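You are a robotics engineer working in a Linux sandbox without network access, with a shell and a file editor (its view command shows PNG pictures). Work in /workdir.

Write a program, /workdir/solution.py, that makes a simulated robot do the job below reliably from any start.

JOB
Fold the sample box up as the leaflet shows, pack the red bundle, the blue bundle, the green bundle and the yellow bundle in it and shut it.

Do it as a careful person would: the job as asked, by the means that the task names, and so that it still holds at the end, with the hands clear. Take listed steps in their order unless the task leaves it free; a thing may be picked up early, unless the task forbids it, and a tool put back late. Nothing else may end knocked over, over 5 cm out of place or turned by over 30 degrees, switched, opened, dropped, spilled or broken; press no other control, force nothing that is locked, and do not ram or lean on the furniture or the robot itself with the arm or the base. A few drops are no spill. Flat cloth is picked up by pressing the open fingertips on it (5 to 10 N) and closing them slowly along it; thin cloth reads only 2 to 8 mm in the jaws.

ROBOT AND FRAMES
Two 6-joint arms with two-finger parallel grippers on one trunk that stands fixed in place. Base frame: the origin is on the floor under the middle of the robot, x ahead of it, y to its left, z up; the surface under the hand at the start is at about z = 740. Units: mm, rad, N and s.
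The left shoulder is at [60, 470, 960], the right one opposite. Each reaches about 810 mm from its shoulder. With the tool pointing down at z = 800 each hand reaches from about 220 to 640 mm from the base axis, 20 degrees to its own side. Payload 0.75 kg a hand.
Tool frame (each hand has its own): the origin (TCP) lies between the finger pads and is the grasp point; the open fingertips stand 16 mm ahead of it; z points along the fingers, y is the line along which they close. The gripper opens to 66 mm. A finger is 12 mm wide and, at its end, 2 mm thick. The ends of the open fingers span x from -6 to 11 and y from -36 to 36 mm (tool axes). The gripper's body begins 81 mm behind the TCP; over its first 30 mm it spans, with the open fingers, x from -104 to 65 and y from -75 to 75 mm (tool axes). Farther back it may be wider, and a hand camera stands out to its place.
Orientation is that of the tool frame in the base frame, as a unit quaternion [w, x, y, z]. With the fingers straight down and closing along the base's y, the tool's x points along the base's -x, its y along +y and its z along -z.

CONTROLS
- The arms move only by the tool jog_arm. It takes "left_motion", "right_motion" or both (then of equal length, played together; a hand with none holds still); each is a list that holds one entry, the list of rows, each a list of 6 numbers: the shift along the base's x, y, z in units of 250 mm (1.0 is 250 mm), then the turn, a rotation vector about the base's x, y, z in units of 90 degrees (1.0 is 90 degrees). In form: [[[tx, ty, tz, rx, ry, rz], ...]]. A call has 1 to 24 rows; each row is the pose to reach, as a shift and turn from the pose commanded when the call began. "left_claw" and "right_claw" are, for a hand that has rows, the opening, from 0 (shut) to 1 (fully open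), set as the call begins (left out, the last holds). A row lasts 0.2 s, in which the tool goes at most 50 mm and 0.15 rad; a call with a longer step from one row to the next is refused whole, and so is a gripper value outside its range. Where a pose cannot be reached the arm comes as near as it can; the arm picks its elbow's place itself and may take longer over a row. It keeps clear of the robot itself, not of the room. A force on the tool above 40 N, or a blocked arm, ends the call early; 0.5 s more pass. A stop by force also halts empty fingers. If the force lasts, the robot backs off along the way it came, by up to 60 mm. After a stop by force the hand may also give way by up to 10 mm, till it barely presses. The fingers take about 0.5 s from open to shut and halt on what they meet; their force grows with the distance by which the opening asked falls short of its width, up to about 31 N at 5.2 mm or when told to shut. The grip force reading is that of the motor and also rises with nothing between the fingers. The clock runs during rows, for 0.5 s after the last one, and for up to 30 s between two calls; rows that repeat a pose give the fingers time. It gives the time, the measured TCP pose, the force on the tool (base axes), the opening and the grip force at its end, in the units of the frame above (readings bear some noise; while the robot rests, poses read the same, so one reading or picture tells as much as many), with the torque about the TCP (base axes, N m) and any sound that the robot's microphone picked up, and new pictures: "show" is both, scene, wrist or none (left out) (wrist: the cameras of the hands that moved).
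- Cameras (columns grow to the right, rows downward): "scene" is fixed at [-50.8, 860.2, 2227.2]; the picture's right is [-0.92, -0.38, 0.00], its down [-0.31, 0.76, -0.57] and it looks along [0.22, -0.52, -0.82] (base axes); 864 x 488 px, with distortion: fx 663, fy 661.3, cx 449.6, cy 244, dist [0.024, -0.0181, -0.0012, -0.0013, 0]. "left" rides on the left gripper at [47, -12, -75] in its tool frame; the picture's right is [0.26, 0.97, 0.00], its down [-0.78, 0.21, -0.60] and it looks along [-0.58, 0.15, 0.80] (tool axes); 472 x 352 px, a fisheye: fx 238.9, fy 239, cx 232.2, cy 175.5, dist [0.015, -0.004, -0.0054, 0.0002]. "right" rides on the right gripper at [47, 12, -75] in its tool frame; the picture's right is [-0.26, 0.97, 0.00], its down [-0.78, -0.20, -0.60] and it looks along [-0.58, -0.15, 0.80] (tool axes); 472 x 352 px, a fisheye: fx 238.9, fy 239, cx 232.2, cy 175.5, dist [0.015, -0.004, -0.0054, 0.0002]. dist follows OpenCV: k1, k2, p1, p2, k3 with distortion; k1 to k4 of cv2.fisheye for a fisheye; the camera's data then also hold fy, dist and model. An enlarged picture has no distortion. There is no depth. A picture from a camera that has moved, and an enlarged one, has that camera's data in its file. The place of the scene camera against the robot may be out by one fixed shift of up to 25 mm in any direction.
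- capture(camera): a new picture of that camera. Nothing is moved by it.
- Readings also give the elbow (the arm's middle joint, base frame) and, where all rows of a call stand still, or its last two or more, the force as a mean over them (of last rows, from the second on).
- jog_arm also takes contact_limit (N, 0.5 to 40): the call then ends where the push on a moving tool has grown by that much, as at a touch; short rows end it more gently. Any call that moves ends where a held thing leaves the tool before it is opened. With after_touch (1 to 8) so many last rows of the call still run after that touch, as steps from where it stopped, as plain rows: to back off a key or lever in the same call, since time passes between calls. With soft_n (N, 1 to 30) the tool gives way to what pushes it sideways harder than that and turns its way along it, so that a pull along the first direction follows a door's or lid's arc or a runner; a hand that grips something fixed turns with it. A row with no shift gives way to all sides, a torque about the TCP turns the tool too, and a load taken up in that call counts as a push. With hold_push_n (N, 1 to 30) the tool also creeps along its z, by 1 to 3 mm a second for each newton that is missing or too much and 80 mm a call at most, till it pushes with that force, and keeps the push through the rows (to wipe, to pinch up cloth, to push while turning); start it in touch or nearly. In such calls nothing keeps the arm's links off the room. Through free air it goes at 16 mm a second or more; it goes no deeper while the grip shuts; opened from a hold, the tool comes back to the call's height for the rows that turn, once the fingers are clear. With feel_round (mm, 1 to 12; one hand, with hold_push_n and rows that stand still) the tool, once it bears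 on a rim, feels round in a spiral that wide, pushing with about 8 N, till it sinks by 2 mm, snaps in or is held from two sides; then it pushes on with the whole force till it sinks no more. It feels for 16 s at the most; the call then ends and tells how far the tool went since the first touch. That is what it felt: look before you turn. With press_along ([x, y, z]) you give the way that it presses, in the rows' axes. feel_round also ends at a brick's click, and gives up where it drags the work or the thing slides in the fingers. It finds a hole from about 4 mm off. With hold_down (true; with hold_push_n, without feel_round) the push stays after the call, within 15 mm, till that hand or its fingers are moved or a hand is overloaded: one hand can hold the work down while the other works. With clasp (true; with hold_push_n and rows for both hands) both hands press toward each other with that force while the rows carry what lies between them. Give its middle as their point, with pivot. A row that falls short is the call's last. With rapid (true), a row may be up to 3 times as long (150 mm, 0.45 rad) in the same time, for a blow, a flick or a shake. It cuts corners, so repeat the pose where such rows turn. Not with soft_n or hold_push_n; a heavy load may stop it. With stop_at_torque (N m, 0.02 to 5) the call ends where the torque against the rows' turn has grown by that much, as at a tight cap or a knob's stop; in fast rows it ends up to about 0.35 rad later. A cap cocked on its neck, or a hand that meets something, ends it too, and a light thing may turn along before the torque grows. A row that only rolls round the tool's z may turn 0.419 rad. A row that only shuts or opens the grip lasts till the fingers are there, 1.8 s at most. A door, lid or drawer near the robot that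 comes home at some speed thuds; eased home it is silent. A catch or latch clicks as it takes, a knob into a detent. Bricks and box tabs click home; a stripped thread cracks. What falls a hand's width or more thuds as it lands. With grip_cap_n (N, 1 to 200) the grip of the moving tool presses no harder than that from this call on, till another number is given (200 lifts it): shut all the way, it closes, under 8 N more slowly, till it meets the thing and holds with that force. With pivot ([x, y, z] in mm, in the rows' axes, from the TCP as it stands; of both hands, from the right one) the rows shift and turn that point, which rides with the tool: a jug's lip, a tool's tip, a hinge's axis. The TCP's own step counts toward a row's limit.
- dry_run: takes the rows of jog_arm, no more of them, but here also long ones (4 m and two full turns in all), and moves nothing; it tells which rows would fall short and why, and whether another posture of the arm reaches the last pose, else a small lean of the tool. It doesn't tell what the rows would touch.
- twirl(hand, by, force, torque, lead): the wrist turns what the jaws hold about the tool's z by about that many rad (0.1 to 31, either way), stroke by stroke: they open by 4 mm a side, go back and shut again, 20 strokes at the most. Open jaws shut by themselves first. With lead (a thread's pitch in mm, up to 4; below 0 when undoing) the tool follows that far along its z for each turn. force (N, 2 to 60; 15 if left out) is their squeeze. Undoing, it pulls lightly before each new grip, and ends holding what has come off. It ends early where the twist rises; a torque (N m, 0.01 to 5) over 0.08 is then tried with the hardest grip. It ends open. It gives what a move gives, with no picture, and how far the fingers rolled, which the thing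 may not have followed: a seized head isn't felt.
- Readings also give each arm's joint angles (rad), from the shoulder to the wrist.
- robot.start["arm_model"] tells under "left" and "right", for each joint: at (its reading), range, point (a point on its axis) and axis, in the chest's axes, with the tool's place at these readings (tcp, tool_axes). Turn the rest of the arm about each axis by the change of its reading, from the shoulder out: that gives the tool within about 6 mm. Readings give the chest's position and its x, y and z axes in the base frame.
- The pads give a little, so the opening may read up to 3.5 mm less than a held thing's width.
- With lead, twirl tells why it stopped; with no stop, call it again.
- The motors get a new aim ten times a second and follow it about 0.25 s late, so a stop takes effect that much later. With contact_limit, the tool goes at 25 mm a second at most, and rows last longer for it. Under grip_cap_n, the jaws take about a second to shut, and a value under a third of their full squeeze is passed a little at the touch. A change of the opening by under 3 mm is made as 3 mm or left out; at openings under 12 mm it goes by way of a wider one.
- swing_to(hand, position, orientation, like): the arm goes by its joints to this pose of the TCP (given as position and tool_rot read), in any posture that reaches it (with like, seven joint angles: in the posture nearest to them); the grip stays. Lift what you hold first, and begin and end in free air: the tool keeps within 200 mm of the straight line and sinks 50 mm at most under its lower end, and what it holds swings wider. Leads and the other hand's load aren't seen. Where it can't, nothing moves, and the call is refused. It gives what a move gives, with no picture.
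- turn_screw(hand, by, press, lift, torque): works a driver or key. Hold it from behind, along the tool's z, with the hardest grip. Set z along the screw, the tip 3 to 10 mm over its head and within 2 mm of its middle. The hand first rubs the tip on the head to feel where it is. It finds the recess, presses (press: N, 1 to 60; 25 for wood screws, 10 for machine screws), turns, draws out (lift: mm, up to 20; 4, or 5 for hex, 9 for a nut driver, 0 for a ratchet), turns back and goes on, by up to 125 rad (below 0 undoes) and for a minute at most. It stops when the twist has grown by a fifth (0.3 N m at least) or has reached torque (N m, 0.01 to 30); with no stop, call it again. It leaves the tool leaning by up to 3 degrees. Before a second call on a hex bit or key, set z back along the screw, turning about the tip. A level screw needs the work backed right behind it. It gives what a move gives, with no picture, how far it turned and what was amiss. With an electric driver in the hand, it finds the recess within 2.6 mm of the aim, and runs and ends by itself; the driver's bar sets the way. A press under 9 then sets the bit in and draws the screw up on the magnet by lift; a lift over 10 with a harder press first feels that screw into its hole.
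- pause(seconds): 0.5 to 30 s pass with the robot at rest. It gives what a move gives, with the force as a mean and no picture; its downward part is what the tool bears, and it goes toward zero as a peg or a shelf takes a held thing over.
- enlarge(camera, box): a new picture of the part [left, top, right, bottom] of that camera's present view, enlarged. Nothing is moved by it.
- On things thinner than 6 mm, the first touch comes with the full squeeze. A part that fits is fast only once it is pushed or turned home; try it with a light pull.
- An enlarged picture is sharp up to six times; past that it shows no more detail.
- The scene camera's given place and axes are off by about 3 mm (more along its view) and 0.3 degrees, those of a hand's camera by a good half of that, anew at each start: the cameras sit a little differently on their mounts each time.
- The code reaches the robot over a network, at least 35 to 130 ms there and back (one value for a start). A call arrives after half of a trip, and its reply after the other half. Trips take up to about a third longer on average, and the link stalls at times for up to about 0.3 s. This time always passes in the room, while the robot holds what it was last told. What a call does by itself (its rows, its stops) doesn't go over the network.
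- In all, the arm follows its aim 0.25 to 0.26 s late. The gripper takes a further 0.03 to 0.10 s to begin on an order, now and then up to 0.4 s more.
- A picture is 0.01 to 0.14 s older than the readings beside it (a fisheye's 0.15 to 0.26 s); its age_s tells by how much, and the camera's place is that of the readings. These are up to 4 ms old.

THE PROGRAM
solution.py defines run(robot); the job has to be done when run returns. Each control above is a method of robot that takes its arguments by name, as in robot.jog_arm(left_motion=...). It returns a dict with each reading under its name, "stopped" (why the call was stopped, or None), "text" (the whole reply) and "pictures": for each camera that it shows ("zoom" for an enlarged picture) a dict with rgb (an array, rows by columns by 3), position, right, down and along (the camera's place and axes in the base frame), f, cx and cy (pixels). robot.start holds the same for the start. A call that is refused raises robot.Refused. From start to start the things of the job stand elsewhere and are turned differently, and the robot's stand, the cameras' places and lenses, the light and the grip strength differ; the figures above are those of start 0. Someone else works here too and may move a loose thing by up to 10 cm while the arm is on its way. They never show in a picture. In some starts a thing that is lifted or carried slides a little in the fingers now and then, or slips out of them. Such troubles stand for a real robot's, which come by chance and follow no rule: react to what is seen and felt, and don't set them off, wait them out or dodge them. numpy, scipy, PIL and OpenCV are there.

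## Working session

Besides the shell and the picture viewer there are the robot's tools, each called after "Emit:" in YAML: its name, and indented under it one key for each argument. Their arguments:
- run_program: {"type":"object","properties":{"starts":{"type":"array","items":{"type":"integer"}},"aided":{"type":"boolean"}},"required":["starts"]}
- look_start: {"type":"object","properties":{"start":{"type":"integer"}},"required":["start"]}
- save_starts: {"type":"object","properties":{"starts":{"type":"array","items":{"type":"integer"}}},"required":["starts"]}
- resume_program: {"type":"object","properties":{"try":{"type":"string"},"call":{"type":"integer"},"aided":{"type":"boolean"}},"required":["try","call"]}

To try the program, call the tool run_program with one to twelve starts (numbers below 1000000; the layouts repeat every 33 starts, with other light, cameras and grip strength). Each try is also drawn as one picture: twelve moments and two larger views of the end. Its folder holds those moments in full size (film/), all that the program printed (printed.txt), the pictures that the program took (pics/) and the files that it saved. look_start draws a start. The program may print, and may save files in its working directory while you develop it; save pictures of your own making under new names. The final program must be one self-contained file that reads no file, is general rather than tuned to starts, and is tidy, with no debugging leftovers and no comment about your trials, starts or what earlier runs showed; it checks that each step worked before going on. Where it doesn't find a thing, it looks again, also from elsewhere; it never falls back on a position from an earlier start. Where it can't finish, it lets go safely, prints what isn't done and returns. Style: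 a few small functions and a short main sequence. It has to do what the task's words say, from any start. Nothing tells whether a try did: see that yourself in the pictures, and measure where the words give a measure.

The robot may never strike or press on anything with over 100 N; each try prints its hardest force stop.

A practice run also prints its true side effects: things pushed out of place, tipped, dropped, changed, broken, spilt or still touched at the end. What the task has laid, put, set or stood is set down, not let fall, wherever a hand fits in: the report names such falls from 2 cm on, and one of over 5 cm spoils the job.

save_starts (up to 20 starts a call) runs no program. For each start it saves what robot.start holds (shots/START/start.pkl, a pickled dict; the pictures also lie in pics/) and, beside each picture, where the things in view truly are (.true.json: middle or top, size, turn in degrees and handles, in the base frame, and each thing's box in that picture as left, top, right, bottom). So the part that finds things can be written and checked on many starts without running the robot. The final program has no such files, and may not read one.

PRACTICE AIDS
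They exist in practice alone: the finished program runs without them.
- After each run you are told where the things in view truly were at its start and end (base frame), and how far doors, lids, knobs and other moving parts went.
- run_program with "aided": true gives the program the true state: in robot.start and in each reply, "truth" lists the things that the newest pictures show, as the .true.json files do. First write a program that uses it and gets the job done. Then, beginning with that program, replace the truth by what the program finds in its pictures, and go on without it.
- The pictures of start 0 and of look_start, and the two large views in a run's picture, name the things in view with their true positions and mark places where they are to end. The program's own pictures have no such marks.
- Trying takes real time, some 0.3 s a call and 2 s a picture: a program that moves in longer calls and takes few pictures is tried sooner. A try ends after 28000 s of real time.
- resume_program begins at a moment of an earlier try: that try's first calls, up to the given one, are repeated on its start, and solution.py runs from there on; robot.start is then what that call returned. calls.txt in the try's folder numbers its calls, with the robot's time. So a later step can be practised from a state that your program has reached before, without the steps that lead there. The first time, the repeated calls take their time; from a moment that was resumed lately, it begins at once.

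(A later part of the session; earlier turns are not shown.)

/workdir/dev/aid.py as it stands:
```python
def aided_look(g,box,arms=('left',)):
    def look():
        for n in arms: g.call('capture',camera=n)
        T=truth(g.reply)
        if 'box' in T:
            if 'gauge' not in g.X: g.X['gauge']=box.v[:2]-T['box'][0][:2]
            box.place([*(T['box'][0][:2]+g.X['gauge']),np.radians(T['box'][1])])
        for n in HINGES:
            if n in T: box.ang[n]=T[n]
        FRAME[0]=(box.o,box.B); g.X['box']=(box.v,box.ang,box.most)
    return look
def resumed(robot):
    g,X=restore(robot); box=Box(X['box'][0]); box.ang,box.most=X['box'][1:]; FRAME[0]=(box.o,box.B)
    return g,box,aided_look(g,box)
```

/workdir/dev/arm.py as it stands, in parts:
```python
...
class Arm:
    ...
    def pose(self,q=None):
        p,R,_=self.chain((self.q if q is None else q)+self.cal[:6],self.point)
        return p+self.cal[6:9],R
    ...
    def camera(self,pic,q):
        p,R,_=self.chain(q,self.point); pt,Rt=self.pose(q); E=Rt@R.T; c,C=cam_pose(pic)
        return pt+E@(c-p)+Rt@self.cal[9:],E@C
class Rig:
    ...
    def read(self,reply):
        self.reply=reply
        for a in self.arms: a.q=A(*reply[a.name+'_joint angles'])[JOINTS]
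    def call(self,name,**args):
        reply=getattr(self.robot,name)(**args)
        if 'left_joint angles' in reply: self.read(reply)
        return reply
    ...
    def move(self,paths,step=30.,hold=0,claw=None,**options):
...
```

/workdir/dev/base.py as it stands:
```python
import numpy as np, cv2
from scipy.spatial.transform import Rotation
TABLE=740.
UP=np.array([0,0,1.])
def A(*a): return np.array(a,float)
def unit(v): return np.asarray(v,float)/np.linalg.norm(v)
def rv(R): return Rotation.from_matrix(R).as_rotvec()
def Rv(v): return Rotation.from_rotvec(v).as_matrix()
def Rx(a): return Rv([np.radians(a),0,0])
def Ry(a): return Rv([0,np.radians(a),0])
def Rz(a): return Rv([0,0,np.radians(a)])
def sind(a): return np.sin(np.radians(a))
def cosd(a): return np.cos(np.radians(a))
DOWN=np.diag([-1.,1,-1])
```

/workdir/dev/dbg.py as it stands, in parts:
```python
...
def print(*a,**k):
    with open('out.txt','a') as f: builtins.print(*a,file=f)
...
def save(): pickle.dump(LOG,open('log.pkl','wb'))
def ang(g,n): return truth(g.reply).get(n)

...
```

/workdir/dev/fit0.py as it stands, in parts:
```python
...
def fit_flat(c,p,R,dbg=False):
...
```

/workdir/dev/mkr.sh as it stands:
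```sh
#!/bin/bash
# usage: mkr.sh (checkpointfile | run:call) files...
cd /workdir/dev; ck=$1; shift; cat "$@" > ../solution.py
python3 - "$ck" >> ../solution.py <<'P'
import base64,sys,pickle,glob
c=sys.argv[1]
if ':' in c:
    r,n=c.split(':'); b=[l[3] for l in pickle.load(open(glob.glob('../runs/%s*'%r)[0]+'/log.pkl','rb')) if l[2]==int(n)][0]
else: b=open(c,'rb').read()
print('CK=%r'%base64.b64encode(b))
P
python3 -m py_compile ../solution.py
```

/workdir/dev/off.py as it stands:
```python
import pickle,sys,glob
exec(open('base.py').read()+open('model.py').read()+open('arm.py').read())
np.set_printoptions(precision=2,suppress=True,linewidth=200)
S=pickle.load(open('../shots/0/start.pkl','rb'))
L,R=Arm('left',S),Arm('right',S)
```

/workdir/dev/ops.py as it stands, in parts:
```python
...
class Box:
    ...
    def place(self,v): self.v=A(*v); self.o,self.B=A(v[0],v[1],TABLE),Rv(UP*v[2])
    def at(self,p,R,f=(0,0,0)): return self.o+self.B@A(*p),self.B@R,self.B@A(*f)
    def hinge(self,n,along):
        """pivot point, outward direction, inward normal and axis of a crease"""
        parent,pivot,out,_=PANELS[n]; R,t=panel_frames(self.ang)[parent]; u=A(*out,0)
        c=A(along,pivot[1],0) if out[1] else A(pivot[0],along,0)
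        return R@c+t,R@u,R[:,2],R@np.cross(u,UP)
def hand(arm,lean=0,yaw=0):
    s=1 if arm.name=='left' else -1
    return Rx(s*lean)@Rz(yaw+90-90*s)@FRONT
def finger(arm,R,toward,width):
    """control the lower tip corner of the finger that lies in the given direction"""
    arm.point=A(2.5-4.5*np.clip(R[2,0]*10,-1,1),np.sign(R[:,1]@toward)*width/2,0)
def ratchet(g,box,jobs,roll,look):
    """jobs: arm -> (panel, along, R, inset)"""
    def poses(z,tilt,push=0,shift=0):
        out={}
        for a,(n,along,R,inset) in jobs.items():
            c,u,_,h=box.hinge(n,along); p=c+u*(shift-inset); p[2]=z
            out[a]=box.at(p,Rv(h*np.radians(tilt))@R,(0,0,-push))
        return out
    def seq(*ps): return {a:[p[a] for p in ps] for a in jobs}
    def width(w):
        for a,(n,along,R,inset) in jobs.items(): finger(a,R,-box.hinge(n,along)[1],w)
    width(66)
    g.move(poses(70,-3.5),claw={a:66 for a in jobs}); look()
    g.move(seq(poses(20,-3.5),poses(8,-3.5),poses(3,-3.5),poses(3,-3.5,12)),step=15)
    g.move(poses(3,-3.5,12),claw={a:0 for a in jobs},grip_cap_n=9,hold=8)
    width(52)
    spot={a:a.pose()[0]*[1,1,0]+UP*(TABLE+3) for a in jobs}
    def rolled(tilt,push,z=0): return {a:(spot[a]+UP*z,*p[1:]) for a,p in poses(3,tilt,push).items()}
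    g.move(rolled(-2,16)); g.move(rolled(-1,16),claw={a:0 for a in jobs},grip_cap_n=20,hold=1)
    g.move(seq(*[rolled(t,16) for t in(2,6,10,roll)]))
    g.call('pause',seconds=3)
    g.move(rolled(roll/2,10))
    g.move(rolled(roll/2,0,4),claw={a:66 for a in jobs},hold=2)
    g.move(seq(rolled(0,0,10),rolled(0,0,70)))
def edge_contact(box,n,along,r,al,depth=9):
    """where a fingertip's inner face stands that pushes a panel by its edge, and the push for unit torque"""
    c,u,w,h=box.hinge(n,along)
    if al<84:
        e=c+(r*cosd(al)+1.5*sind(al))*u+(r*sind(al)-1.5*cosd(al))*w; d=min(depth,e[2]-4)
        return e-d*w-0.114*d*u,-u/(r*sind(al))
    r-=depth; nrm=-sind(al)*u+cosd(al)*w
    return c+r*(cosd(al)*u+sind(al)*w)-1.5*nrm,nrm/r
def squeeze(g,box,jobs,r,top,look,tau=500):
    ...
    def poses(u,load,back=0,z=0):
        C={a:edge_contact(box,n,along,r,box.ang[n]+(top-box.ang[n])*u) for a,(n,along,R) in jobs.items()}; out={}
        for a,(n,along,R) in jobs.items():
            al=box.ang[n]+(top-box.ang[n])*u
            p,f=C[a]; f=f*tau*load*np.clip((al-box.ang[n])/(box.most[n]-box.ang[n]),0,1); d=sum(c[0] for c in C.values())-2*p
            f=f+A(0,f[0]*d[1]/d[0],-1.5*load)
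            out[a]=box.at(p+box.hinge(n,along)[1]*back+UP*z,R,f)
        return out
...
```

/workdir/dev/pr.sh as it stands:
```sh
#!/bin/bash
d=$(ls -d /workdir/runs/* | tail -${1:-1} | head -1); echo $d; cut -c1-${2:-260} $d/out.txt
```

```bash
cd /workdir/dev; ./pr.sh 1 190
```

```text
/workdir/runs/026_start13
cal [409.4  89.3] -174.35038258480353 [0.9 0.6 0.6 1.8 0.8 0.9 1.2 0.8 1.  1.3 0.6 0.9 0.8 1. ] [array([  3.9,  -0.3,  -2.4,  17. , -28. ,  14.4,  -1.1,  -2.8,  -0.2,  -1.2,  -0.9,  -0. ]), 
[ 2.4 -4.7] 25
26 l 82.4,-55.9,69.6 e -2.1,-0.9,-0.4 F -1,1,3 w66  r 80.9,244.9,68.7 e 0.8,-0.1,-1.3 F -1,-2,4 w66   | 407,94,741 y-174 t0
28 l 83.9,-57.2,2.8 e -0.6,-2.2,-0.2 F -4,4,22 w65  r 82.3,244.6,3.4 e 2.2,-0.5,0.4 F -3,-4,25 w66   | 407,94,741 y-174 t0
29 l 87.9,-57.0,2.1 e 3.4,-2.0,-0.9 F 1,-1,24 w53  r 87.1,244.5,2.5 e 7.0,-0.5,-0.5 F 3,0,29 w56   | 403,94,742 y-174 t0
30 l 95.4,-57.1,2.2 e 0.5,-0.1,-0.8 F -5,11,9 w53  r 94.2,245.1,2.1 e 0.0,0.6,-0.9 F -6,-4,11 w49   | RS=1 403,93,742 y-174 t0
31 l 97.7,-58.1,1.8 e 2.8,-1.2,-1.2 F 5,-4,18 w45  r 94.3,245.5,2.1 e 0.1,1.0,-0.9 F 5,4,24 w39   | RS=2 RW=1 404,92,742 y-175 t0
32 l 96.9,-57.8,2.2 e 2.0,-0.8,-0.8 F 5,-6,23 w45  r 94.0,246.1,0.5 e -0.1,1.6,-2.6 F 4,4,21 w38   | RS=18 RW=17 404,92,742 y-175 t0
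34 l 98.4,-60.2,-0.2 e 3.5,-3.2,-3.2 F -2,3,3 w6  r 96.5,246.9,-0.9 e 2.4,2.4,-3.9 F -6,-5,2 w0   | RS=4 RW=3 393,88,742 y-177 t0
35 l 100.2,-61.8,4.5 e 5.4,-4.8,-2.5 F -0,1,-6 w66  r 97.8,247.6,4.3 e 3.6,3.1,-2.7 F -5,-4,-5 w66   | RS=4 RW=3 424,92,742 y-177 t0
36 l 93.7,-57.1,72.7 e -1.2,-0.1,-0.3 F -2,-0,-5 w66  r 93.8,242.7,71.9 e -0.4,-1.8,-1.0 F 0,1,-7 w66   | RS=4 RW=3 424,92,742 y-177 t0
37 l 84.5,-56.6,68.2 e 0.0,-1.6,-1.8 F -1,1,3 w66  r 80.3,245.3,68.5 e 0.2,0.3,-1.5 F -8,-7,-4 w66   | RS=4 RW=3 424,92,742 y-177 t0
39 l 83.1,-56.7,2.8 e -1.4,-1.6,-0.2 F 1,-2,21 w66  r 81.3,244.0,3.4 e 1.1,-1.0,0.4 F -1,-1,24 w66   | RS=4 RW=3 424,92,742 y-177 t0
40 l 85.4,-56.7,2.3 e 0.9,-1.6,-0.7 F 2,-1,21 w54  r 86.1,243.7,2.3 e 6.0,-1.3,-0.7 F 5,1,25 w55   | RS=4 RW=3 422,92,742 y-177 t0
41 l 92.9,-56.0,2.4 e 0.4,0.6,-0.6 F 2,-3,20 w53  r 90.6,244.2,2.1 e -2.5,0.5,-0.9 F -2,2,13 w48   | RS=6 RW=3 422,92,742 y-177 t0
42 l 93.6,-55.9,2.1 e 1.2,0.7,-0.9 F 5,-5,23 w51  r 90.7,244.2,1.6 e -2.4,0.5,-1.4 F 2,2,18 w39   | RS=6 RW=4 422,91,742 y-177 t0
43 l 94.6,-55.3,1.7 e 2.2,1.3,-1.3 F 7,-6,26 w45  r 90.1,244.5,-1.4 e -3.0,0.8,-4.4 F 2,3,19 w37   | RS=42 RW=39 423,91,742 y-177 t0
45 l 97.3,-55.4,3.5 e 4.9,1.2,0.5 F -2,5,11 w39  r 93.5,245.0,3.5 e 0.4,1.3,0.5 F -6,-4,9 w27   | RS=25 RW=24 424,91,742 y-177 t0
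46 l 98.5,-56.5,6.5 e 6.0,0.1,-0.5 F -0,2,-3 w66  r 99.5,244.6,6.9 e 6.5,0.9,-0.1 F 2,2,-1 w66   | FW=1 RS=14 RW=12 437,92,742 y-177 t0
47 l 91.7,-56.3,72.4 e -0.7,0.3,-0.6 F -1,-0,-5 w66  r 93.9,243.8,71.1 e 0.9,0.1,-1.9 F 1,0,-6 w66   | FW=1 RS=15 RW=14 437,92,742 y-177 t0
48 l -84.5,-61.6,69.5 e -0.0,-1.6,-0.5 F 15,-9,1 w66  r -80.0,262.4,69.4 e 0.1,2.4,-0.6 F 18,9,0 w66   | FW=1 437,92,742 y-177 t0
   MISS right 2.1 [ 533.  -168.1  748. ]
   MISS right 7.0 [ 533.  -168.1  743. ]
   MISS right 7.0 [ 533.  -168.1  743. ]
50 l -84.5,-60.2,3.9 e -0.0,-0.2,0.9 F 6,-3,21 w64  r -80.9,259.8,1.8 e 1.4,0.8,-7.6 F -7,-4,15 w65   | FW=1 437,92,742 y-177 t0
   MISS right 7.0 [ 533.  -168.1  743. ]
51 l -89.2,-60.5,3.1 e -4.8,-0.5,0.1 F -0,-0,18 w54  r -82.0,260.6,0.6 e 0.3,1.7,-8.9 F -6,-2,14 w45   | FW=1 440,91,742 y-177 t0
52 l -95.6,-60.0,2.7 e 0.7,0.5,-0.3 F -9,7,16 w54  r -88.7,261.1,0.5 e 0.2,0.6,-2.5 F -15,-9,15 w45   | FW=1 LW=2 440,91,742 y-177 t0
53 l -100.3,-62.1,3.3 e -4.0,-1.6,0.3 F 0,-1,14 w21  r -89.7,261.6,1.1 e -0.7,1.0,-1.9 F -13,-7,15 w33   | LF=1 LW=3 433,90,742 y-176 t0
54 l -95.5,-63.5,-3.6 e 0.7,-2.9,-6.6 F -12,7,10 w0  r -79.0,260.7,-4.6 e 10.0,0.1,-7.6 F -1,-2,16 w0   | LF=1 434,88,742 y-175 t0
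56 l -94.9,-63.2,-0.7 e 1.4,-2.7,-3.7 F 13,-7,17 w0  r -83.5,261.3,-2.1 e 5.5,0.7,-5.1 F 16,7,15 w0   | LF=1 435,87,742 y-174 t0
57 l -101.0,-65.0,3.6 e -4.8,-4.5,-3.4 F -8,5,-5 w66  r -90.1,262.2,5.2 e -1.1,1.6,-1.8 F -8,-4,-5 w66   | LF=1 414,86,742 y-174 t0
58 l -96.0,-60.2,67.0 e 0.2,0.3,-6.0 F -2,1,-5 w66  r -87.6,261.1,68.4 e 1.4,0.5,-4.6 F -5,-2,-5 w66   | LF=1 414,86,742 y-174 t0
59 l -84.5,-57.9,68.9 e 0.0,2.1,-1.1 F 17,-11,0 w66  r -79.2,259.9,70.2 e 0.9,-0.1,0.2 F 21,10,1 w66   | LF=1 414,86,742 y-174 t0
61 l -85.9,-61.1,3.5 e -1.4,-1.1,0.5 F 4,-4,22 w65  r -80.5,259.6,2.0 e -0.4,-0.4,-1.0 F -2,-1,19 w65   | LF=1 414,86,742 y-174 t0
62 l -88.3,-60.3,3.3 e -3.9,-0.3,0.3 F 1,-2,20 w55  r -82.2,259.5,1.5 e -2.1,-0.6,-1.5 F 9,4,18 w45   | LF=1 418,86,742 y-174 t0
63 l -95.6,-60.4,2.5 e -0.2,-0.1,-0.5 F -8,5,17 w55  r -88.9,259.7,1.0 e 0.3,0.3,-2.0 F 1,1,16 w45   | LF=1 LS=1 LW=2 418,86,742 y-174 t0
64 l -97.3,-61.1,2.6 e -2.0,-0.7,-0.4 F -7,4,14 w45  r -90.0,259.8,1.3 e -0.9,0.4,-1.7 F -15,-6,14 w38   | LF=1 LS=3 LW=3 416,85,742 y-174 t0
65 l -85.3,-63.6,-11.3 e 10.1,-3.2,-14.3 F -6,6,6 w0  r -75.9,262.1,-12.0 e 13.3,2.7,-15.0 F -2,-2,8 w0   | LF=1 LW=6 415,85,742 y-174 t0
67 l -88.4,-61.8,-4.8 e 6.9,-1.5,-7.9 F 12,-9,15 w0  r -83.1,263.5,-5.3 e 6.1,4.1,-8.4 F 11,5,12 w0   | LF=1 LW=4 422,84,742 y-173 t0
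68 l -101.2,-63.4,8.1 e -5.9,-3.1,1.1 F -9,6,-6 w66  r -90.2,262.5,4.2 e -1.0,3.1,-2.8 F -3,-1,-5 w66   | LF=1 LW=7 403,86,742 y-174 t0
69 l -95.3,-60.8,69.2 e 0.0,-0.4,-3.8 F -0,1,-6 w66  r -88.0,259.8,67.6 e 1.2,0.4,-5.4 F 0,-0,-6 w66   | LF=1 LW=7 403,86,742 y-174 t0
wall 112 calls 70
```

```bash
cd /workdir/dev; ls ../runs/026_start13/pics | tail -14; cat > v3.py <<'P'
exec(open('off.py').read()+open('fit0.py').read())
import json
from PIL import Image
def load(f):
    c=json.load(open(f.replace('.png','.json'))); c['rgb']=np.array(Image.open(f).convert('RGB')); return c
def getstate(run,n):
    LOG=pickle.load(open(glob.glob('../runs/%s*'%run)[0]+'/log.pkl','rb')); l=[l for l in LOG if l[2]==n][0]; d=pickle.loads(l[3])
    for a in(L,R): vars(a).update(d['arms'][a.name])
    return l[1],d['extra']
if __name__=='__main__':
  fs=sorted(glob.glob('../runs/026_start13/pics/*left.png'))[-6:]
  for f,n in zip(fs,(25,27,38,49,60,70)):
    r,X=getstate('026',n+1 if n<70 else n); v=X['box'][0]; r,_=getstate('026',n); pic=load(f)
    o,B=A(v[0],v[1],740),Rv(UP*v[2]); c,C=L.camera(pic,L.q); p0,R0=(c-o)@B,B.T@C
    res=fit_flat(pic,p0,R0)
    print(f[-14:],n,res[0]-p0,np.degrees(rv(res[1]@R0.T)),res[2],np.degrees(np.sqrt(np.diag(res[4])[3:])))
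P
python3 v3.py
```

```text
027_right.json
027_right.png
030_left.json
030_left.png
032_left.json
032_left.png
046_left.json
046_left.png
060_left.json
060_left.png
074_left.json
074_left.png
086_left.json
086_left.png
s/030_left.png 25 [-0.26  0.48 -0.86] [ 0.13 -0.15  0.44] 195 [0.06 0.16 0.05]
s/032_left.png 27 [-3.08  2.34  4.42] [ 0.09 -0.27  0.41] 176 [0.05 0.1  0.05]
s/046_left.png 38 [-0.42 -1.08  1.6 ] [ 0.44 -0.29  0.51] 167 [0.07 0.12 0.06]
s/060_left.png 49 [ 6.28 -2.44 -5.92] [0.65 1.05 0.39] 142 [0.16 0.18 0.08]
s/074_left.png 60 [ 4.79 -0.9  -5.73] [0.86 1.6  0.39] 128 [0.15 0.21 0.06]
s/086_left.png 70 [-7.62 -2.15 -5.25] [0.59 0.62 0.59] 109 [0.21 0.27 0.07]
```

```bash
cd /workdir/dev; cat > e12.py <<'P'
@guarded
def run(robot):
    g,box,look=resumed(robot); L,R=g.arms; VERB[0]=0
    for jobs in({L:('RS',-55,hand(L),12),R:('RW',245,hand(R),12)},{L:('LS',-60,hand(L,8),12),R:('LW',260,hand(R,5),12)},{L:('LS',-60,hand(L,20),12),R:('LW',260,hand(R,20),12)}):
        def poses(z,tilt,push=0):
            out={}
            for a,(n,along,Rh,inset) in jobs.items():
                c,u,_,h=box.hinge(n,along); p=c+u*(33-inset); p[2]=z; finger(a,Rh,u,0)
                out[a]=box.at(p,Rv(h*np.radians(tilt))@Rh,(0,0,-push))
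            return out
        g.move(poses(60,-3)); g.move(poses(10,-8))
        for t in(-8,-6,-4,-3,-2,-1,0,2,-1,-3,-6):
            g.move(poses(1.5+0.576*abs(t+2.6),t,12))
            s=''
            for a,(n,along,Rh,inset) in jobs.items():
                p,Rt=a.pose(); u=box.B@box.hinge(n,along)[1]; y=Rt[:,1]*np.sign(Rt[:,1]@u)
                s+='%s out %.2f in %.2f F %.0f   '%(n,p[2]-740+33*y[2],p[2]-743-33*y[2],g.reply[a.name+'_contact_force'][2])
            print(t,s)
        g.move(poses(60,-3))
P
./mkr.sh 026:26 base.py model.py fit0.py arm.py dbg.py cal0.py ops.py aid.py e12.py
```

```text
(no output)
```

Emit:
resume_program:
  try: "026_start13"
  call: 26

```text
start 13: the program ran to its end; ended at 71 s after 42 calls; force stops 0; side effects: none; picture: runs/027_start13/film.png
truly, at the start (base frame, mm): sample box middle [407.0, 94.0, 741.0], turned -174.0 degrees; bundle middle [498.0, 373.0, 752.0], turned -1.0 degrees; sample box inside top [407.0, 92.0, 743.0], turned -174.0 degrees; bundle middle [550.0, 304.0, 752.0], turned 4.0 degrees; bundle middle [420.0, -371.0, 752.0], turned -102.0 degrees; bundle middle [515.0, -348.0, 752.0], turned 180.0 degrees; sample box right lid wing middle [320.0, -147.0, 741.0], turned to 0.0 degrees (shut 90.0, open 0.0); sample box right back ear middle [298.0, -34.0, 741.0], turned to 0.0 degrees (shut 90.0, open 0.0); sample box lid middle [430.0, -132.0, 741.0], turned to 0.0 degrees (shut 90.0, open 0.0); sample box back wall middle [419.0, -22.0, 741.0], turned to -0.0 degrees (shut 90.0, open 0.0); sample box lid flap middle [441.0, -238.0, 741.0], turned to 0.0 degrees (shut 90.0, open 0.0); sample box right side middle [286.0, 81.0, 741.0], turned to 0.0 degrees (shut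 90.0, open 0.0); sample box left lid wing middle [541.0, -124.0, 741.0], turned to 0.0 degrees (shut 90.0, open 0.0); sample box right front ear middle [274.0, 198.0, 741.0], turned to -0.0 degrees (shut 90.0, open 0.0); sample box left back ear middle [539.0, -8.0, 741.0], turned to 0.0 degrees (shut 90.0, open 0.0); sample box front wall middle [394.0, 210.0, 741.0], turned to -0.0 degrees (shut 90.0, open 0.0)
truly, at the end (base frame, mm): sample box middle [406.0, 95.0, 742.0], turned -174.0 degrees; bundle middle [498.0, 373.0, 752.0], turned -1.0 degrees; sample box inside top [406.0, 93.0, 743.0], turned -174.0 degrees; bundle middle [550.0, 304.0, 752.0], turned 4.0 degrees; bundle middle [420.0, -371.0, 752.0], turned -102.0 degrees; bundle middle [515.0, -348.0, 752.0], turned 180.0 degrees; sample box left lid wing middle [542.0, -122.0, 742.0], turned to 0.0 degrees (shut 90.0, open 0.0); sample box left front ear middle [513.0, 225.0, 742.0], turned to 0.0 degrees (shut 90.0, open 0.0); sample box left side middle [527.0, 108.0, 742.0], turned to 0.0 degrees (shut 90.0, open 0.0); sample box lid middle [432.0, -131.0, 741.0], turned to 0.0 degrees (shut 90.0, open 0.0); sample box front wall middle [393.0, 210.0, 742.0], turned to 0.0 degrees (shut 90.0, open 0.0); sample box lid flap middle [444.0, -237.0, 742.0], turned to 0.0 degrees (shut 90.0, open 0.0); sample box wall top middle [390.0, 238.0, 742.0], turned to -0.0 degrees (shut 90.0, open 0.0); sample box left back ear middle [539.0, -7.0, 742.0], turned to 0.0 degrees (shut 90.0, open 0.0); sample box inner wall middle [387.0, 265.0, 741.0], turned to -0.0 degrees (shut 90.0, open 0.0); sample box back wall middle [419.0, -21.0, 742.0], turned to -0.0 degrees (shut 90.0, open 0.0)
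truly, parts that move: sample box right lid wing turns from 90 (shut) to 0 (open) degrees: 0 at the start, 0 to 0.1 on the way, 0.1 at the end; sample box right back ear turns from 90 (shut) to 0 (open) degrees: 0 at the start, 0 to 0 on the way, 0 at the end; sample box lid turns from 90 (shut) to 0 (open) degrees: 0 at the start, 0 to 0 on the way, 0 at the end; sample box back wall turns from 90 (shut) to 0 (open) degrees: -0 at the start, -0 to -0 on the way, -0 at the end; sample box lid flap turns from 90 (shut) to 0 (open) degrees: 0 at the start, 0 to 0 on the way, 0 at the end; sample box right side turns from 90 (shut) to 0 (open) degrees: 0 at the start, 0 to 0 on the way, 0 at the end; sample box left lid wing turns from 90 (shut) to 0 (open) degrees: 0 at the start, 0 to 0 on the way, 0 at the end; sample box right front ear turns from 90 (shut) to 0 (open) degrees: -0 at the start, -0 to -0 on the way, 0 at the end
```

```bash
cd /workdir/dev; ./pr.sh 1 190
```

```text
/workdir/runs/027_start13
-8 RS out -0.94 in 4.96 F 22   RW out -0.02 in 5.66 F 26   
-6 RS out -1.53 in 1.92 F 22   RW out -0.56 in 2.61 F 24   
-4 RS out -1.31 in -0.06 F 21   RW out -0.75 in 0.32 F 23   
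-3 RS out -1.19 in -1.10 F 23   RW out -0.72 in -1.11 F 22   
-2 RS out -0.28 in -1.12 F 22   RW out 0.36 in -0.96 F 23   
-1 RS out 0.82 in -1.28 F 21   RW out 1.26 in -1.32 F 24   
0 RS out 2.30 in -0.89 F 22   RW out 2.25 in -1.22 F 21   
2 RS out 4.62 in -0.99 F 21   RW out 4.66 in -1.09 F 22   
-1 RS out 0.83 in -1.33 F 11   RW out 1.32 in -0.98 F 12   
-3 RS out -1.41 in -1.25 F 11   RW out -0.41 in -0.62 F 11   
-6 RS out -1.13 in 2.25 F 11   RW out -0.54 in 2.44 F 10   
   MISS right 30.9 [ 549.  -157.4  750. ]
   MISS right 35.0 [ 549.  -157.4  744.6]
-8 LS out 0.09 in 6.56 F 23   LW out 1.94 in 8.30 F 1   
   MISS right 2.0 [ 549.  -157.4  743.5]
-6 LS out -0.25 in 3.84 F 12   LW out -1.70 in 2.96 F 19   
-4 LS out 0.08 in 1.83 F 13   LW out -1.63 in 1.01 F 13   
-3 LS out -0.58 in 0.07 F 12   LW out -2.05 in -0.59 F 14   
-2 LS out 0.27 in -0.26 F 11   LW out -1.77 in -1.54 F 13   
-1 LS out 0.29 in -0.99 F 11   LW out -1.36 in -1.91 F 12   
0 LS out 1.63 in -0.56 F 13   LW out -0.00 in -2.08 F 11   
2 LS out 4.83 in 0.27 F 12   LW out 2.60 in -1.40 F 12   
-1 LS out 0.85 in -0.37 F 21   LW out -1.56 in -2.34 F 19   
-3 LS out -0.15 in 0.35 F 21   LW out -1.36 in -0.20 F 19   
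   MISS right 2.0 [ 549.  -157.4  743.5]
-6 LS out 0.15 in 4.41 F 21   LW out -2.21 in 2.52 F 18   
-8 LS out 0.69 in 6.81 F 19   LW out -1.73 in 4.67 F 18   
-6 LS out 1.38 in 4.80 F 11   LW out -1.72 in 2.51 F 11   
-4 LS out 1.08 in 2.21 F 10   LW out -0.91 in 0.81 F 12   
-3 LS out 0.89 in 1.05 F 11   LW out -0.88 in -0.14 F 13   
-2 LS out 0.16 in -0.33 F 11   LW out -1.07 in -1.59 F 12   
-1 LS out 2.19 in 0.43 F 10   LW out -0.16 in -1.45 F 11   
0 LS out 2.21 in -0.22 F 11   LW out 0.63 in -1.75 F 12   
2 LS out 5.32 in 0.39 F 10   LW out 2.90 in -1.99 F 11   
-1 LS out 1.27 in 0.05 F 21   LW out -0.82 in -1.99 F 18   
-3 LS out 0.50 in 1.12 F 20   LW out -1.29 in -0.59 F 18   
-6 LS out -0.16 in 3.59 F 20   LW out -1.71 in 2.45 F 19   
wall 40 calls 68
```

```bash
cd /workdir/runs/026_start13; ls film; python3 - <<'P'
from PIL import Image
import glob
f=sorted(glob.glob('film/*'))
im=Image.open(f[-1]); print(im.size,f[-1])
a=Image.open('pics/086_left.png'); b=Image.open('pics/060_left.png')
o=Image.new('RGB',(944,352)); o.paste(b,(0,0)); o.paste(a,(472,0)); o.save('/tmp/a.png')
P
grep -n "" calls.txt | sed -n '62,70p' | cut -c1-120
```

```text
00_0s.png
01_12s.png
02_19s.png
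03_30s.png
04_41s.png
05_54s.png
06_63s.png
07_77s.png
08_89s.png
09_100s.png
10_113s.png
11_126s.png
(640, 400) film/11_126s.png
62:62 112.5 s jog_arm
63:63 113.8 s jog_arm
64:64 114.8 s jog_arm
65:65 117.6 s jog_arm
66:66 121.2 s pause
67:67 122.6 s jog_arm
68:68 124.0 s jog_arm
69:69 126.0 s jog_arm
70:70 126.1 s capture
```

View /workdir/runs/026_start13/film.png

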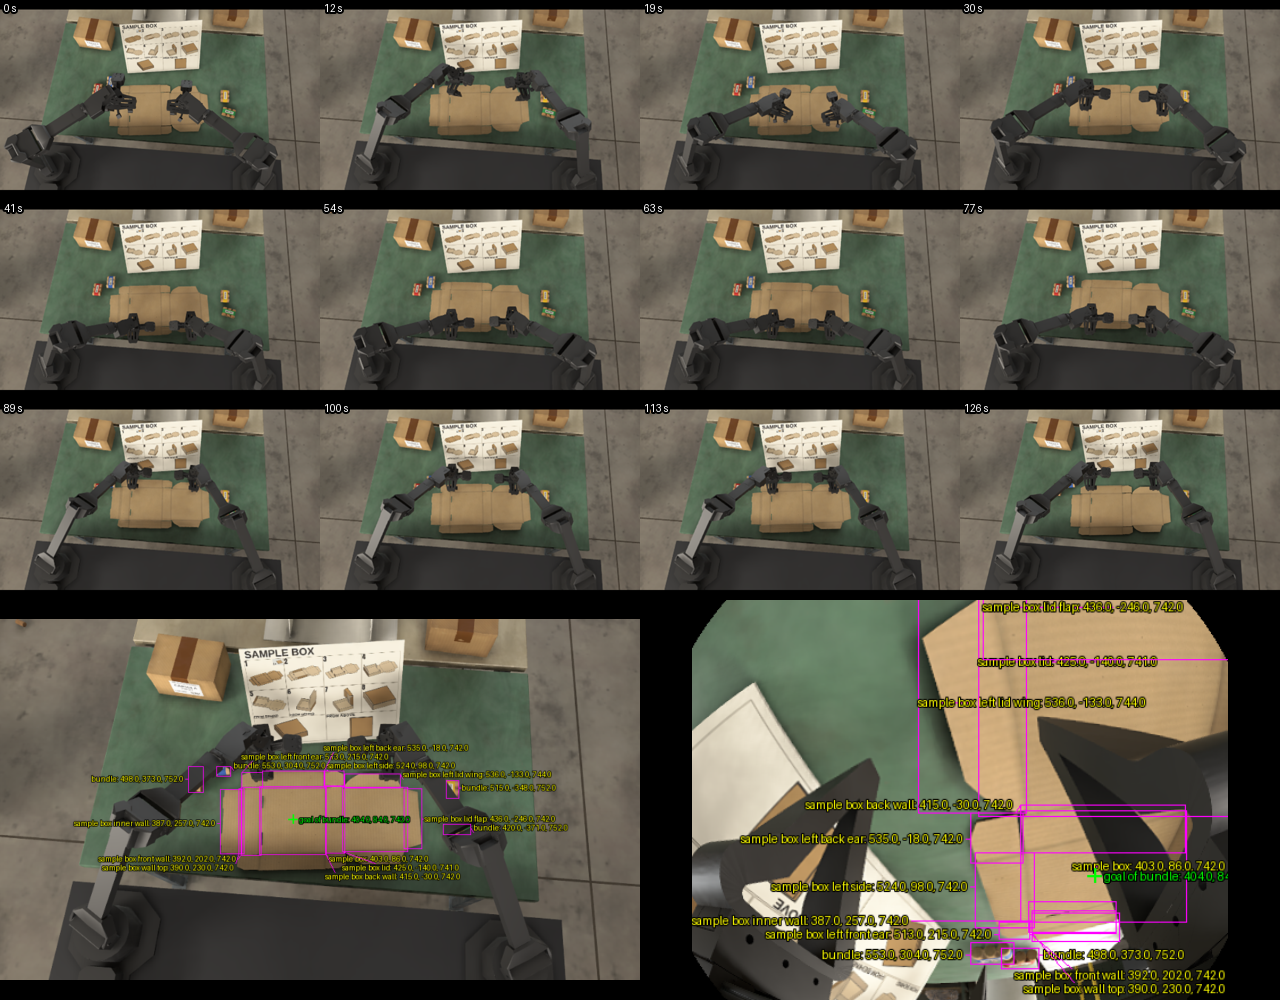

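```bash
cd /workdir/dev; python3 - <<'P'
s=open('ops.py').read()
a=s.index('def ratchet'); b=s.index('def edge_contact')
s=s[:a]+'''REACH={'S':49.3,'W':41,'L':40.7}
def ratchet(g,box,jobs,roll,look,N=16):
    """jobs: arm -> (panel, along, R, r)"""
    spot={}
    def poses(z,tilt,push=0):
        out={}
        for a,(n,along,R,r) in jobs.items():
            c,u,_,h=box.hinge(n,along); p=spot.get(a,c-u*(59.5-r)); p=A(p[0],p[1],z)
            out[a]=box.at(p,Rv(h*np.radians(tilt))@R,(0,0,-push))
        return out
    def seq(*ps): return {a:[p[a] for p in ps] for a in jobs}
    def jaws(w): return {a:w for a in jobs}
    for a,(n,along,R,r) in jobs.items(): finger(a,R,-box.hinge(n,along)[1],66)
    g.move(poses(70,-3.5),claw=jaws(66)); look()
    g.move(seq(poses(20,-3.5),poses(8,-3.5),poses(2,-3.5),poses(2,-3.5,N)),step=15)
    for a,(n,along,R,r) in jobs.items():
        finger(a,R,-box.hinge(n,along)[1],58); spot[a]=(a.pose(a.goal)[0]-box.o)@box.B
    g.move(poses(2,-3.5,N),claw=jaws(48),grip_cap_n=9,hold=5)
    g.move(seq(*[poses(2,t,N) for t in(-1,2,4,6)]))
    g.move(poses(2,6,N),claw=jaws(66),hold=1)
    g.move(poses(2,-3.5,N))
    g.move(poses(2,-3.5,N),claw=jaws(36),grip_cap_n=15,hold=5)
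    for a,(n,along,R,r) in jobs.items():
        finger(a,R,-box.hinge(n,along)[1],g.reply[a.name+'_gripper_width']+4); spot[a]=(a.pose(a.goal)[0]-box.o)@box.B
    g.move(seq(*[poses(2,t,N) for t in(3,15)]))
    g.move(seq(*[poses(2,t,N) for t in(25,roll)]))
    g.call('pause',seconds=3)
    g.move(poses(2,roll/2,N))
    g.move(seq(poses(4,roll/2),poses(12,roll/2)),claw={a:g.reply[a.name+'_gripper_width']+12 for a in jobs})
    g.move(poses(70,0))
'''+s[b:]
s=s.replace("(box.most[n]-box.ang[n])","max(box.most[n]-box.ang[n],10)")
open('ops.py','w').write(s)
P
cat > e11.py <<'P'
@guarded
def run(robot):
    g,box,look=resumed(robot); L,R=g.arms
    ratchet(g,box,{L:('LS',-60,hand(L,15),49.3),R:('LW',260,hand(R,15),41)},38,look)
    ratchet(g,box,{L:('RS',-55,hand(L),49.3),R:('RW',245,hand(R),41)},38,look)
P
./mkr.sh 026:26 base.py model.py fit0.py arm.py dbg.py cal0.py ops.py aid.py e11.py
```

```text
(no output)
```

Emit:
resume_program:
  try: "026_start13"
  call: 26
  aided: true

```text
start 13: the program ran to its end; ended at 89 s after 28 calls; force stops 2, the hardest at 46 N; side effects: none; picture: runs/028_start13/film.png
truly, at the start (base frame, mm): sample box middle [407.0, 94.0, 741.0], turned -174.0 degrees; bundle middle [498.0, 373.0, 752.0], turned -1.0 degrees; sample box inside top [407.0, 92.0, 743.0], turned -174.0 degrees; bundle middle [550.0, 304.0, 752.0], turned 4.0 degrees; bundle middle [420.0, -371.0, 752.0], turned -102.0 degrees; bundle middle [515.0, -348.0, 752.0], turned 180.0 degrees; sample box right lid wing middle [320.0, -147.0, 741.0], turned to 0.0 degrees (shut 90.0, open 0.0); sample box right back ear middle [298.0, -34.0, 741.0], turned to 0.0 degrees (shut 90.0, open 0.0); sample box lid middle [430.0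, -132.0, 741.0], turned to 0.0 degrees (shut 90.0, open 0.0); sample box back wall middle [419.0, -22.0, 741.0], turned to -0.0 degrees (shut 90.0, open 0.0); sample box lid flap middle [441.0, -238.0, 741.0], turned to 0.0 degrees (shut 90.0, open 0.0); sample box right side middle [286.0, 81.0, 741.0], turned to 0.0 degrees (shut 90.0, open 0.0); sample box left lid wing middle [541.0, -124.0, 741.0], turned to 0.0 degrees (shut 90.0, open 0.0); sample box right front ear middle [274.0, 198.0, 741.0], turned to -0.0 degrees (shut 90.0, open 0.0); sample box left back ear middle [539.0, -8.0, 741.0], turned to 0.0 degrees (shut 90.0, open 0.0); sample box front wall middle [394.0, 210.0, 741.0], turned to -0.0 degrees (shut 90.0, open 0.0)
truly, at the end (base frame, mm): sample box middle [407.0, 95.0, 742.0], turned -174.0 degrees; bundle middle [498.0, 373.0, 752.0], turned -1.0 degrees; sample box inside top [407.0, 93.0, 743.0], turned -174.0 degrees; bundle middle [550.0, 304.0, 752.0], turned 4.0 degrees; bundle middle [420.0, -371.0, 752.0], turned -102.0 degrees; bundle middle [515.0, -348.0, 752.0], turned 180.0 degrees; sample box right lid wing middle [323.0, -146.0, 749.0], turned to 21.5 degrees (shut 90.0, open 0.0); sample box right side middle [288.0, 82.0, 749.0], turned to 18.4 degrees (shut 90.0, open 0.0); sample box right front ear middle [275.0, 198.0, 749.0], turned to 0.0 degrees (shut 90.0, open 0.0); sample box lid middle [432.0, -131.0, 741.0], turned to -0.0 degrees (shut 90.0, open 0.0); sample box right back ear middle [300.0, -33.0, 749.0], turned to 0.0 degrees (shut 90.0, open 0.0); sample box front wall middle [394.0, 210.0, 742.0], turned to 0.0 degrees (shut 90.0, open 0.0); sample box lid flap middle [443.0, -237.0, 742.0], turned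 to 0.1 degrees (shut 90.0, open 0.0); sample box wall top middle [391.0, 238.0, 742.0], turned to -0.0 degrees (shut 90.0, open 0.0); sample box back wall middle [420.0, -21.0, 742.0], turned to 0.0 degrees (shut 90.0, open 0.0); sample box inner wall middle [388.0, 265.0, 742.0], turned to -0.0 degrees (shut 90.0, open 0.0)
truly, parts that move: sample box right lid wing turns from 90 (shut) to 0 (open) degrees: 0 at the start, 0 to 45.6 on the way, 21.5 at the end; sample box right back ear turns from 90 (shut) to 0 (open) degrees: 0 at the start, 0 to 0 on the way, 0 at the end; sample box lid turns from 90 (shut) to 0 (open) degrees: 0 at the start, 0 to 0 on the way, -0 at the end; sample box back wall turns from 90 (shut) to 0 (open) degrees: -0 at the start, -0 to -0 on the way, 0 at the end; sample box lid flap turns from 90 (shut) to 0 (open) degrees: 0 at the start, 0 to 0.1 on the way, 0.1 at the end; sample box right side turns from 90 (shut) to 0 (open) degrees: 0 at the start, 0 to 41.3 on the way, 18.4 at the end; sample box left lid wing turns from 90 (shut) to 0 (open) degrees: 0 at the start, 0 to 11.9 on the way, 2.7 at the end; sample box right front ear turns from 90 (shut) to 0 (open) degrees: -0 at the start, -0 to -0 on the way, 0 at the end
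```

```bash
cd /workdir/dev; ./pr.sh 1 190
```

```text
/workdir/runs/028_start13
27 l -88.1,-62.0,69.6 e -1.9,-2.0,-0.4 F 11,-7,2 w66  r -73.7,264.0,68.2 e -0.2,4.0,-1.8 F 17,6,1 w66   | 407,94,741 y-174 t0
29 l -87.8,-64.3,3.7 e -1.5,-4.3,1.7 F 4,-3,29 w64  r -74.8,263.3,1.8 e -1.2,3.3,-0.2 F -6,-2,25 w64   | 407,94,741 y-174 t0
30 l -95.2,-64.2,2.9 e -5.0,-4.2,0.9 F 0,-1,24 w54  r -81.8,262.7,1.5 e -4.3,2.6,-0.5 F -8,-2,21 w55   | 411,94,742 y-174 t0
31 l -93.9,-64.4,2.7 e -3.6,-4.3,0.7 F -9,4,16 w52  r -79.4,263.1,0.6 e -1.8,3.1,-1.4 F -9,-3,13 w53   | LS=10 LW=12 411,95,742 y-174 t0
32 l -96.1,-64.6,3.8 e -5.8,-4.6,1.7 F -10,5,14 w64  r -79.9,263.3,1.6 e -2.3,3.3,-0.4 F -10,-3,12 w64   | 407,95,742 y-174 t0
33 l -97.3,-65.4,2.9 e -7.0,-5.3,0.9 F 8,-7,22 w65  r -81.6,263.7,1.3 e -4.1,3.7,-0.7 F 12,6,21 w65   | 407,95,742 y-174 t0
34 l -98.7,-65.4,2.8 e -8.4,-5.4,0.8 F -1,-2,22 w50  r -83.3,263.9,0.5 e -5.8,3.8,-1.5 F -2,-1,19 w49   | 413,95,742 y-174 t0
35 l -94.0,-66.2,1.3 e -1.6,-6.2,-0.7 F -10,5,13 w34  r -77.3,264.1,-1.0 e 2.9,4.1,-3.0 F -7,-1,13 w35   | LW=3 408,94,742 y-174 t0
36 l -92.9,-66.0,-2.0 e -0.5,-6.0,-4.0 F -8,4,8 w35  r -76.4,261.7,-2.6 e 3.8,1.7,-4.6 F -5,-5,6 w34   | LW=3 408,94,742 y-174 t0
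38 l -89.8,-66.0,-0.6 e 2.6,-6.0,-2.6 F 10,-9,26 w36  r -76.8,263.2,-0.6 e 3.4,3.2,-2.6 F 10,4,23 w35   | LW=3 407,94,742 y-174 t0
39 l -95.4,-64.6,2.5 e -3.0,-4.6,-9.5 F -6,5,-0 w48  r -81.3,263.7,0.9 e -1.2,3.7,-11.1 F 0,1,1 w47   | LW=3 407,94,742 y-174 t0
   STOP stopped in row 2 (left hand): the force on the tool passed its limit at 40 N (the readings are from after the stop); the commanded pose is now the measured one []
40 l -91.0,-63.6,67.9 e 1.3,-3.6,-2.1 F 12,-7,2 w48  r -78.7,259.4,67.5 e 1.5,-0.6,-2.5 F 16,6,2 w47   | LW=3 405,94,742 y-174 t0
41 l 88.3,-57.8,66.9 e 2.0,-2.8,-3.1 F -6,8,-3 w66  r 74.4,246.1,67.9 e 0.8,1.1,-2.1 F -8,-7,-4 w66   | 405,94,742 y-174 t0
43 l 86.9,-59.2,2.2 e 0.6,-4.1,0.2 F -1,2,34 w66  r 76.1,247.4,3.0 e 2.4,2.3,1.0 F 2,3,30 w65   | 405,94,742 y-174 t0
44 l 93.6,-59.2,1.6 e 3.3,-4.2,-0.4 F -1,-0,32 w61  r 84.8,247.1,1.3 e 7.1,2.1,-0.7 F -0,-1,33 w57   | 402,93,742 y-174 t0
45 l 86.6,-58.9,1.6 e -3.8,-3.9,-0.4 F 4,-9,26 w47  r 79.4,247.7,1.1 e 1.8,2.6,-0.9 F 7,7,26 w47   | RW=1 402,93,742 y-174 t0
46 l 94.3,-58.7,2.4 e 4.0,-3.6,0.4 F -3,2,-0 w64  r 85.2,248.1,2.4 e 7.5,3.0,0.4 F 1,-1,6 w65   | RW=1 403,94,742 y-174 t0
   STOP stopped in row 1 (left hand): the force on the tool passed its limit at 46 N (the readings are from after the stop); the commanded pose is now the measured one []
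47 l 91.6,-58.4,2.1 e 1.2,-3.3,0.1 F -1,3,20 w55  r 84.2,246.7,1.7 e 6.6,1.7,-0.3 F -3,-1,22 w66   | RW=1 404,95,742 y-173 t0
48 l 94.5,-58.2,2.1 e 4.2,-3.1,0.1 F 0,-3,18 w46  r 83.1,246.5,2.3 e 5.5,1.4,0.3 F 3,3,19 w48   | RW=1 403,93,742 y-174 t0
49 l 97.5,-58.5,1.3 e 3.4,-3.4,-0.8 F 9,-11,29 w46  r 85.1,247.1,1.4 e 4.2,2.0,-0.6 F 13,10,30 w46   | RS=18 RW=24 403,93,742 y-174 t0
50 l 96.9,-57.0,2.0 e 2.8,-1.9,-0.0 F 10,-13,30 w46  r 88.3,247.5,-1.1 e 7.4,2.5,-3.1 F 16,11,27 w39   | RS=41 RW=46 403,93,742 y-174 t0
52 l 97.8,-57.7,1.7 e 3.7,-2.6,-0.3 F -0,2,19 w46  r 89.6,247.5,-0.0 e 8.7,2.5,-2.0 F -0,-1,20 w38   | RS=22 RW=25 403,93,742 y-174 t0
53 l 100.0,-59.4,6.7 e 5.9,-4.4,-5.3 F -0,1,-6 w58  r 87.1,246.5,6.6 e 6.3,1.5,-5.4 F 1,-0,-6 w50   | RS=18 RW=22 407,95,742 y-174 t0
54 l 93.9,-56.3,67.6 e -0.2,-1.3,-2.4 F -6,8,-4 w58  r 80.1,244.2,67.2 e -0.7,-0.8,-2.8 F -9,-6,-3 w50   | RS=18 RW=22 407,95,742 y-174 t0
wall 55 calls 54
```

```bash
cd /workdir/dev; python3 - <<'P'
s=open('ops.py').read()
a=s.index('def ratchet'); b=s.index('def edge_contact')
s=s[:a]+'''def seq(*ps): return {a:[p[a] for p in ps] for a in ps[0]}
def drag(g,box,spots,goal,N=6):
    """spots: arm -> (x, y) on a flat part"""
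    for a in spots: a.point=A(2.5,0,0)
    def poses(b,z,push=0,pull=None): 
        out={a:b.at((*spots[a],z),hand(a,10),(0,0,-push)) for a in spots}
        return {a:(p,R,f+(pull[a] if pull else 0)) for a,(p,R,f) in out.items()}
    g.move(seq(poses(box,70),poses(box,12)),claw={a:0 for a in spots},grip_cap_n=200)
    g.move(seq(poses(box,3),poses(box,3,N)),step=10)
    end=Box(goal); way={a:poses(end,3)[a][0]-poses(box,3)[a][0] for a in spots}; pull={a:0.6*N*w/max(np.linalg.norm(w),2) for a,w in way.items()}
    g.move(seq(poses(box,3,N,pull),poses(end,3,N,pull)),step=12)
    g.move(seq(poses(end,3,N),poses(end,3),poses(end,70)),step=20)
    box.place(goal)
def ratchet(g,box,jobs,roll,look,N=16,caps=(13,20)):
    """jobs: arm -> (panel, along, R, r)"""
    spot={}
    def poses(z,tilt,push=0):
        out={}
        for a,(n,along,R,r) in jobs.items():
            c,u,_,h=box.hinge(n,along); p=spot.get(a,c-u*(59.5-r)); p=A(p[0],p[1],z)
            out[a]=box.at(p,Rv(h*np.radians(tilt))@R,(0,0,-push))
        return out
    def jaws(w): return {a:w for a in jobs}
    def pivot(w):
        for a,(n,along,R,r) in jobs.items():
            finger(a,R,-box.hinge(n,along)[1],w[a]); spot[a]=(a.pose(a.goal)[0]-box.o)@box.B
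    def widths(more): return {a:g.reply[a.name+'_gripper_width']+more for a in jobs}
    pivot(jaws(66)); spot.clear()
    g.move(poses(70,-3.5),claw=jaws(66),grip_cap_n=200,step=20); look()
    g.move(seq(poses(20,-3.5),poses(8,-3.5),poses(2.5,-3.5),poses(2.5,-3.5,3)),step=15)
    pivot(jaws(55))
    g.move(seq(poses(2.5,-3.5,3),poses(2.5,-3.5,3),poses(2.5,-3.5,N)),claw=jaws(55))
    g.move(poses(2.5,-3.5,N),claw=jaws(30),grip_cap_n=caps[0],hold=3)
    for t in(-1,2,5,9): g.move(poses(2.5,t,N))
    g.move(poses(2.5,9,N),grip_cap_n=caps[1],hold=2)
    pivot(widths(4))
    for t in(15,25,roll): g.move(poses(2.5,t,N))
    g.call('pause',seconds=3)
    g.move(poses(2.5,roll/2,N))
    g.move(seq(poses(4,roll/2),poses(14,roll/2)),claw=widths(12))
    g.move(poses(70,0),step=15)
'''+s[b:]
s=s.replace("    def seq(*ps): return {a:[p[a] for p in ps] for a in jobs}\n","")
open('ops.py','w').write(s)
P
cat > e11.py <<'P'
@guarded
def run(robot):
    g,box,look=resumed(robot); L,R=g.arms
    drag(g,box,{L:(0,-40),R:(0,250)},A(392,86,np.pi)); look()
    ratchet(g,box,{L:('LS',-65,hand(L,12),49.3),R:('LW',270,hand(R,12),41)},36,look,16)
    ratchet(g,box,{L:('RS',-55,hand(L),49.3),R:('RW',245,hand(R),41)},36,look,13)
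P
./mkr.sh 026:26 base.py model.py fit0.py arm.py dbg.py cal0.py ops.py aid.py e11.py
```

```text
(no output)
```

Emit:
resume_program:
  try: "026_start13"
  call: 26
  aided: true

```text
start 13: the program ran to its end; ended at 100 s after 39 calls; force stops 0; side effects: none; picture: runs/029_start13/film.png
truly, at the start (base frame, mm): sample box middle [407.0, 94.0, 741.0], turned -174.0 degrees; bundle middle [498.0, 373.0, 752.0], turned -1.0 degrees; sample box inside top [407.0, 92.0, 743.0], turned -174.0 degrees; bundle middle [550.0, 304.0, 752.0], turned 4.0 degrees; bundle middle [420.0, -371.0, 752.0], turned -102.0 degrees; bundle middle [515.0, -348.0, 752.0], turned 180.0 degrees; sample box right lid wing middle [320.0, -147.0, 741.0], turned to 0.0 degrees (shut 90.0, open 0.0); sample box right back ear middle [298.0, -34.0, 741.0], turned to 0.0 degrees (shut 90.0, open 0.0); sample box lid middle [430.0, -132.0, 741.0], turned to 0.0 degrees (shut 90.0, open 0.0); sample box back wall middle [419.0, -22.0, 741.0], turned to -0.0 degrees (shut 90.0, open 0.0); sample box lid flap middle [441.0, -238.0, 741.0], turned to 0.0 degrees (shut 90.0, open 0.0); sample box right side middle [286.0, 81.0, 741.0], turned to 0.0 degrees (shut 90.0, open 0.0); sample box left lid wing middle [541.0, -124.0, 741.0], turned to 0.0 degrees (shut 90.0, open 0.0); sample box right front ear middle [274.0, 198.0, 741.0], turned to -0.0 degrees (shut 90.0, open 0.0); sample box left back ear middle [539.0, -8.0, 741.0], turned to 0.0 degrees (shut 90.0, open 0.0); sample box front wall middle [394.0, 210.0, 741.0], turned to -0.0 degrees (shut 90.0, open 0.0)
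truly, at the end (base frame, mm): sample box middle [388.0, 86.0, 742.0], turned 180.0 degrees; bundle middle [498.0, 373.0, 752.0], turned -1.0 degrees; sample box inside top [388.0, 84.0, 743.0], turned 180.0 degrees; bundle middle [550.0, 304.0, 752.0], turned 4.0 degrees; bundle middle [420.0, -371.0, 752.0], turned -102.0 degrees; bundle middle [515.0, -348.0, 752.0], turned 180.0 degrees; sample box right lid wing middle [277.0, -144.0, 742.0], turned to 0.1 degrees (shut 90.0, open 0.0); sample box right side middle [268.0, 86.0, 748.0], turned to 14.2 degrees (shut 90.0, open 0.0); sample box right front ear middle [268.0, 204.0, 748.0], turned to 0.0 degrees (shut 90.0, open 0.0); sample box lid middle [388.0, -141.0, 741.0], turned to 0.0 degrees (shut 90.0, open 0.0); sample box right back ear middle [268.0, -30.0, 747.0], turned to 0.0 degrees (shut 90.0, open 0.0); sample box lid flap middle [388.0, -248.0, 742.0], turned to 0.1 degrees (shut 90.0, open 0.0); sample box front wall middle [388.0, 202.0, 742.0], turned to 0.1 degrees (shut 90.0, open 0.0); sample box wall top middle [388.0, 230.0, 742.0], turned to -0.0 degrees (shut 90.0, open 0.0); sample box back wall middle [388.0, -30.0, 742.0], turned to -0.0 degrees (shut 90.0, open 0.0); sample box inner wall middle [388.0, 258.0, 742.0], turned to -0.0 degrees (shut 90.0, open 0.0)
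truly, parts that move: sample box right lid wing turns from 90 (shut) to 0 (open) degrees: 0 at the start, 0 to 12.4 on the way, 0.1 at the end; sample box right back ear turns from 90 (shut) to 0 (open) degrees: 0 at the start, 0 to 0 on the way, 0 at the end; sample box lid turns from 90 (shut) to 0 (open) degrees: 0 at the start, 0 to 0 on the way, 0 at the end; sample box back wall turns from 90 (shut) to 0 (open) degrees: -0 at the start, -0 to -0 on the way, -0 at the end; sample box lid flap turns from 90 (shut) to 0 (open) degrees: 0 at the start, 0 to 0.1 on the way, 0.1 at the end; sample box right side turns from 90 (shut) to 0 (open) degrees: 0 at the start, 0 to 39.2 on the way, 14.2 at the end; sample box left lid wing turns from 90 (shut) to 0 (open) degrees: 0 at the start, 0 to 15.2 on the way, 0.6 at the end; sample box right front ear turns from 90 (shut) to 0 (open) degrees: -0 at the start, -0 to -0 on the way, 0 at the end
```

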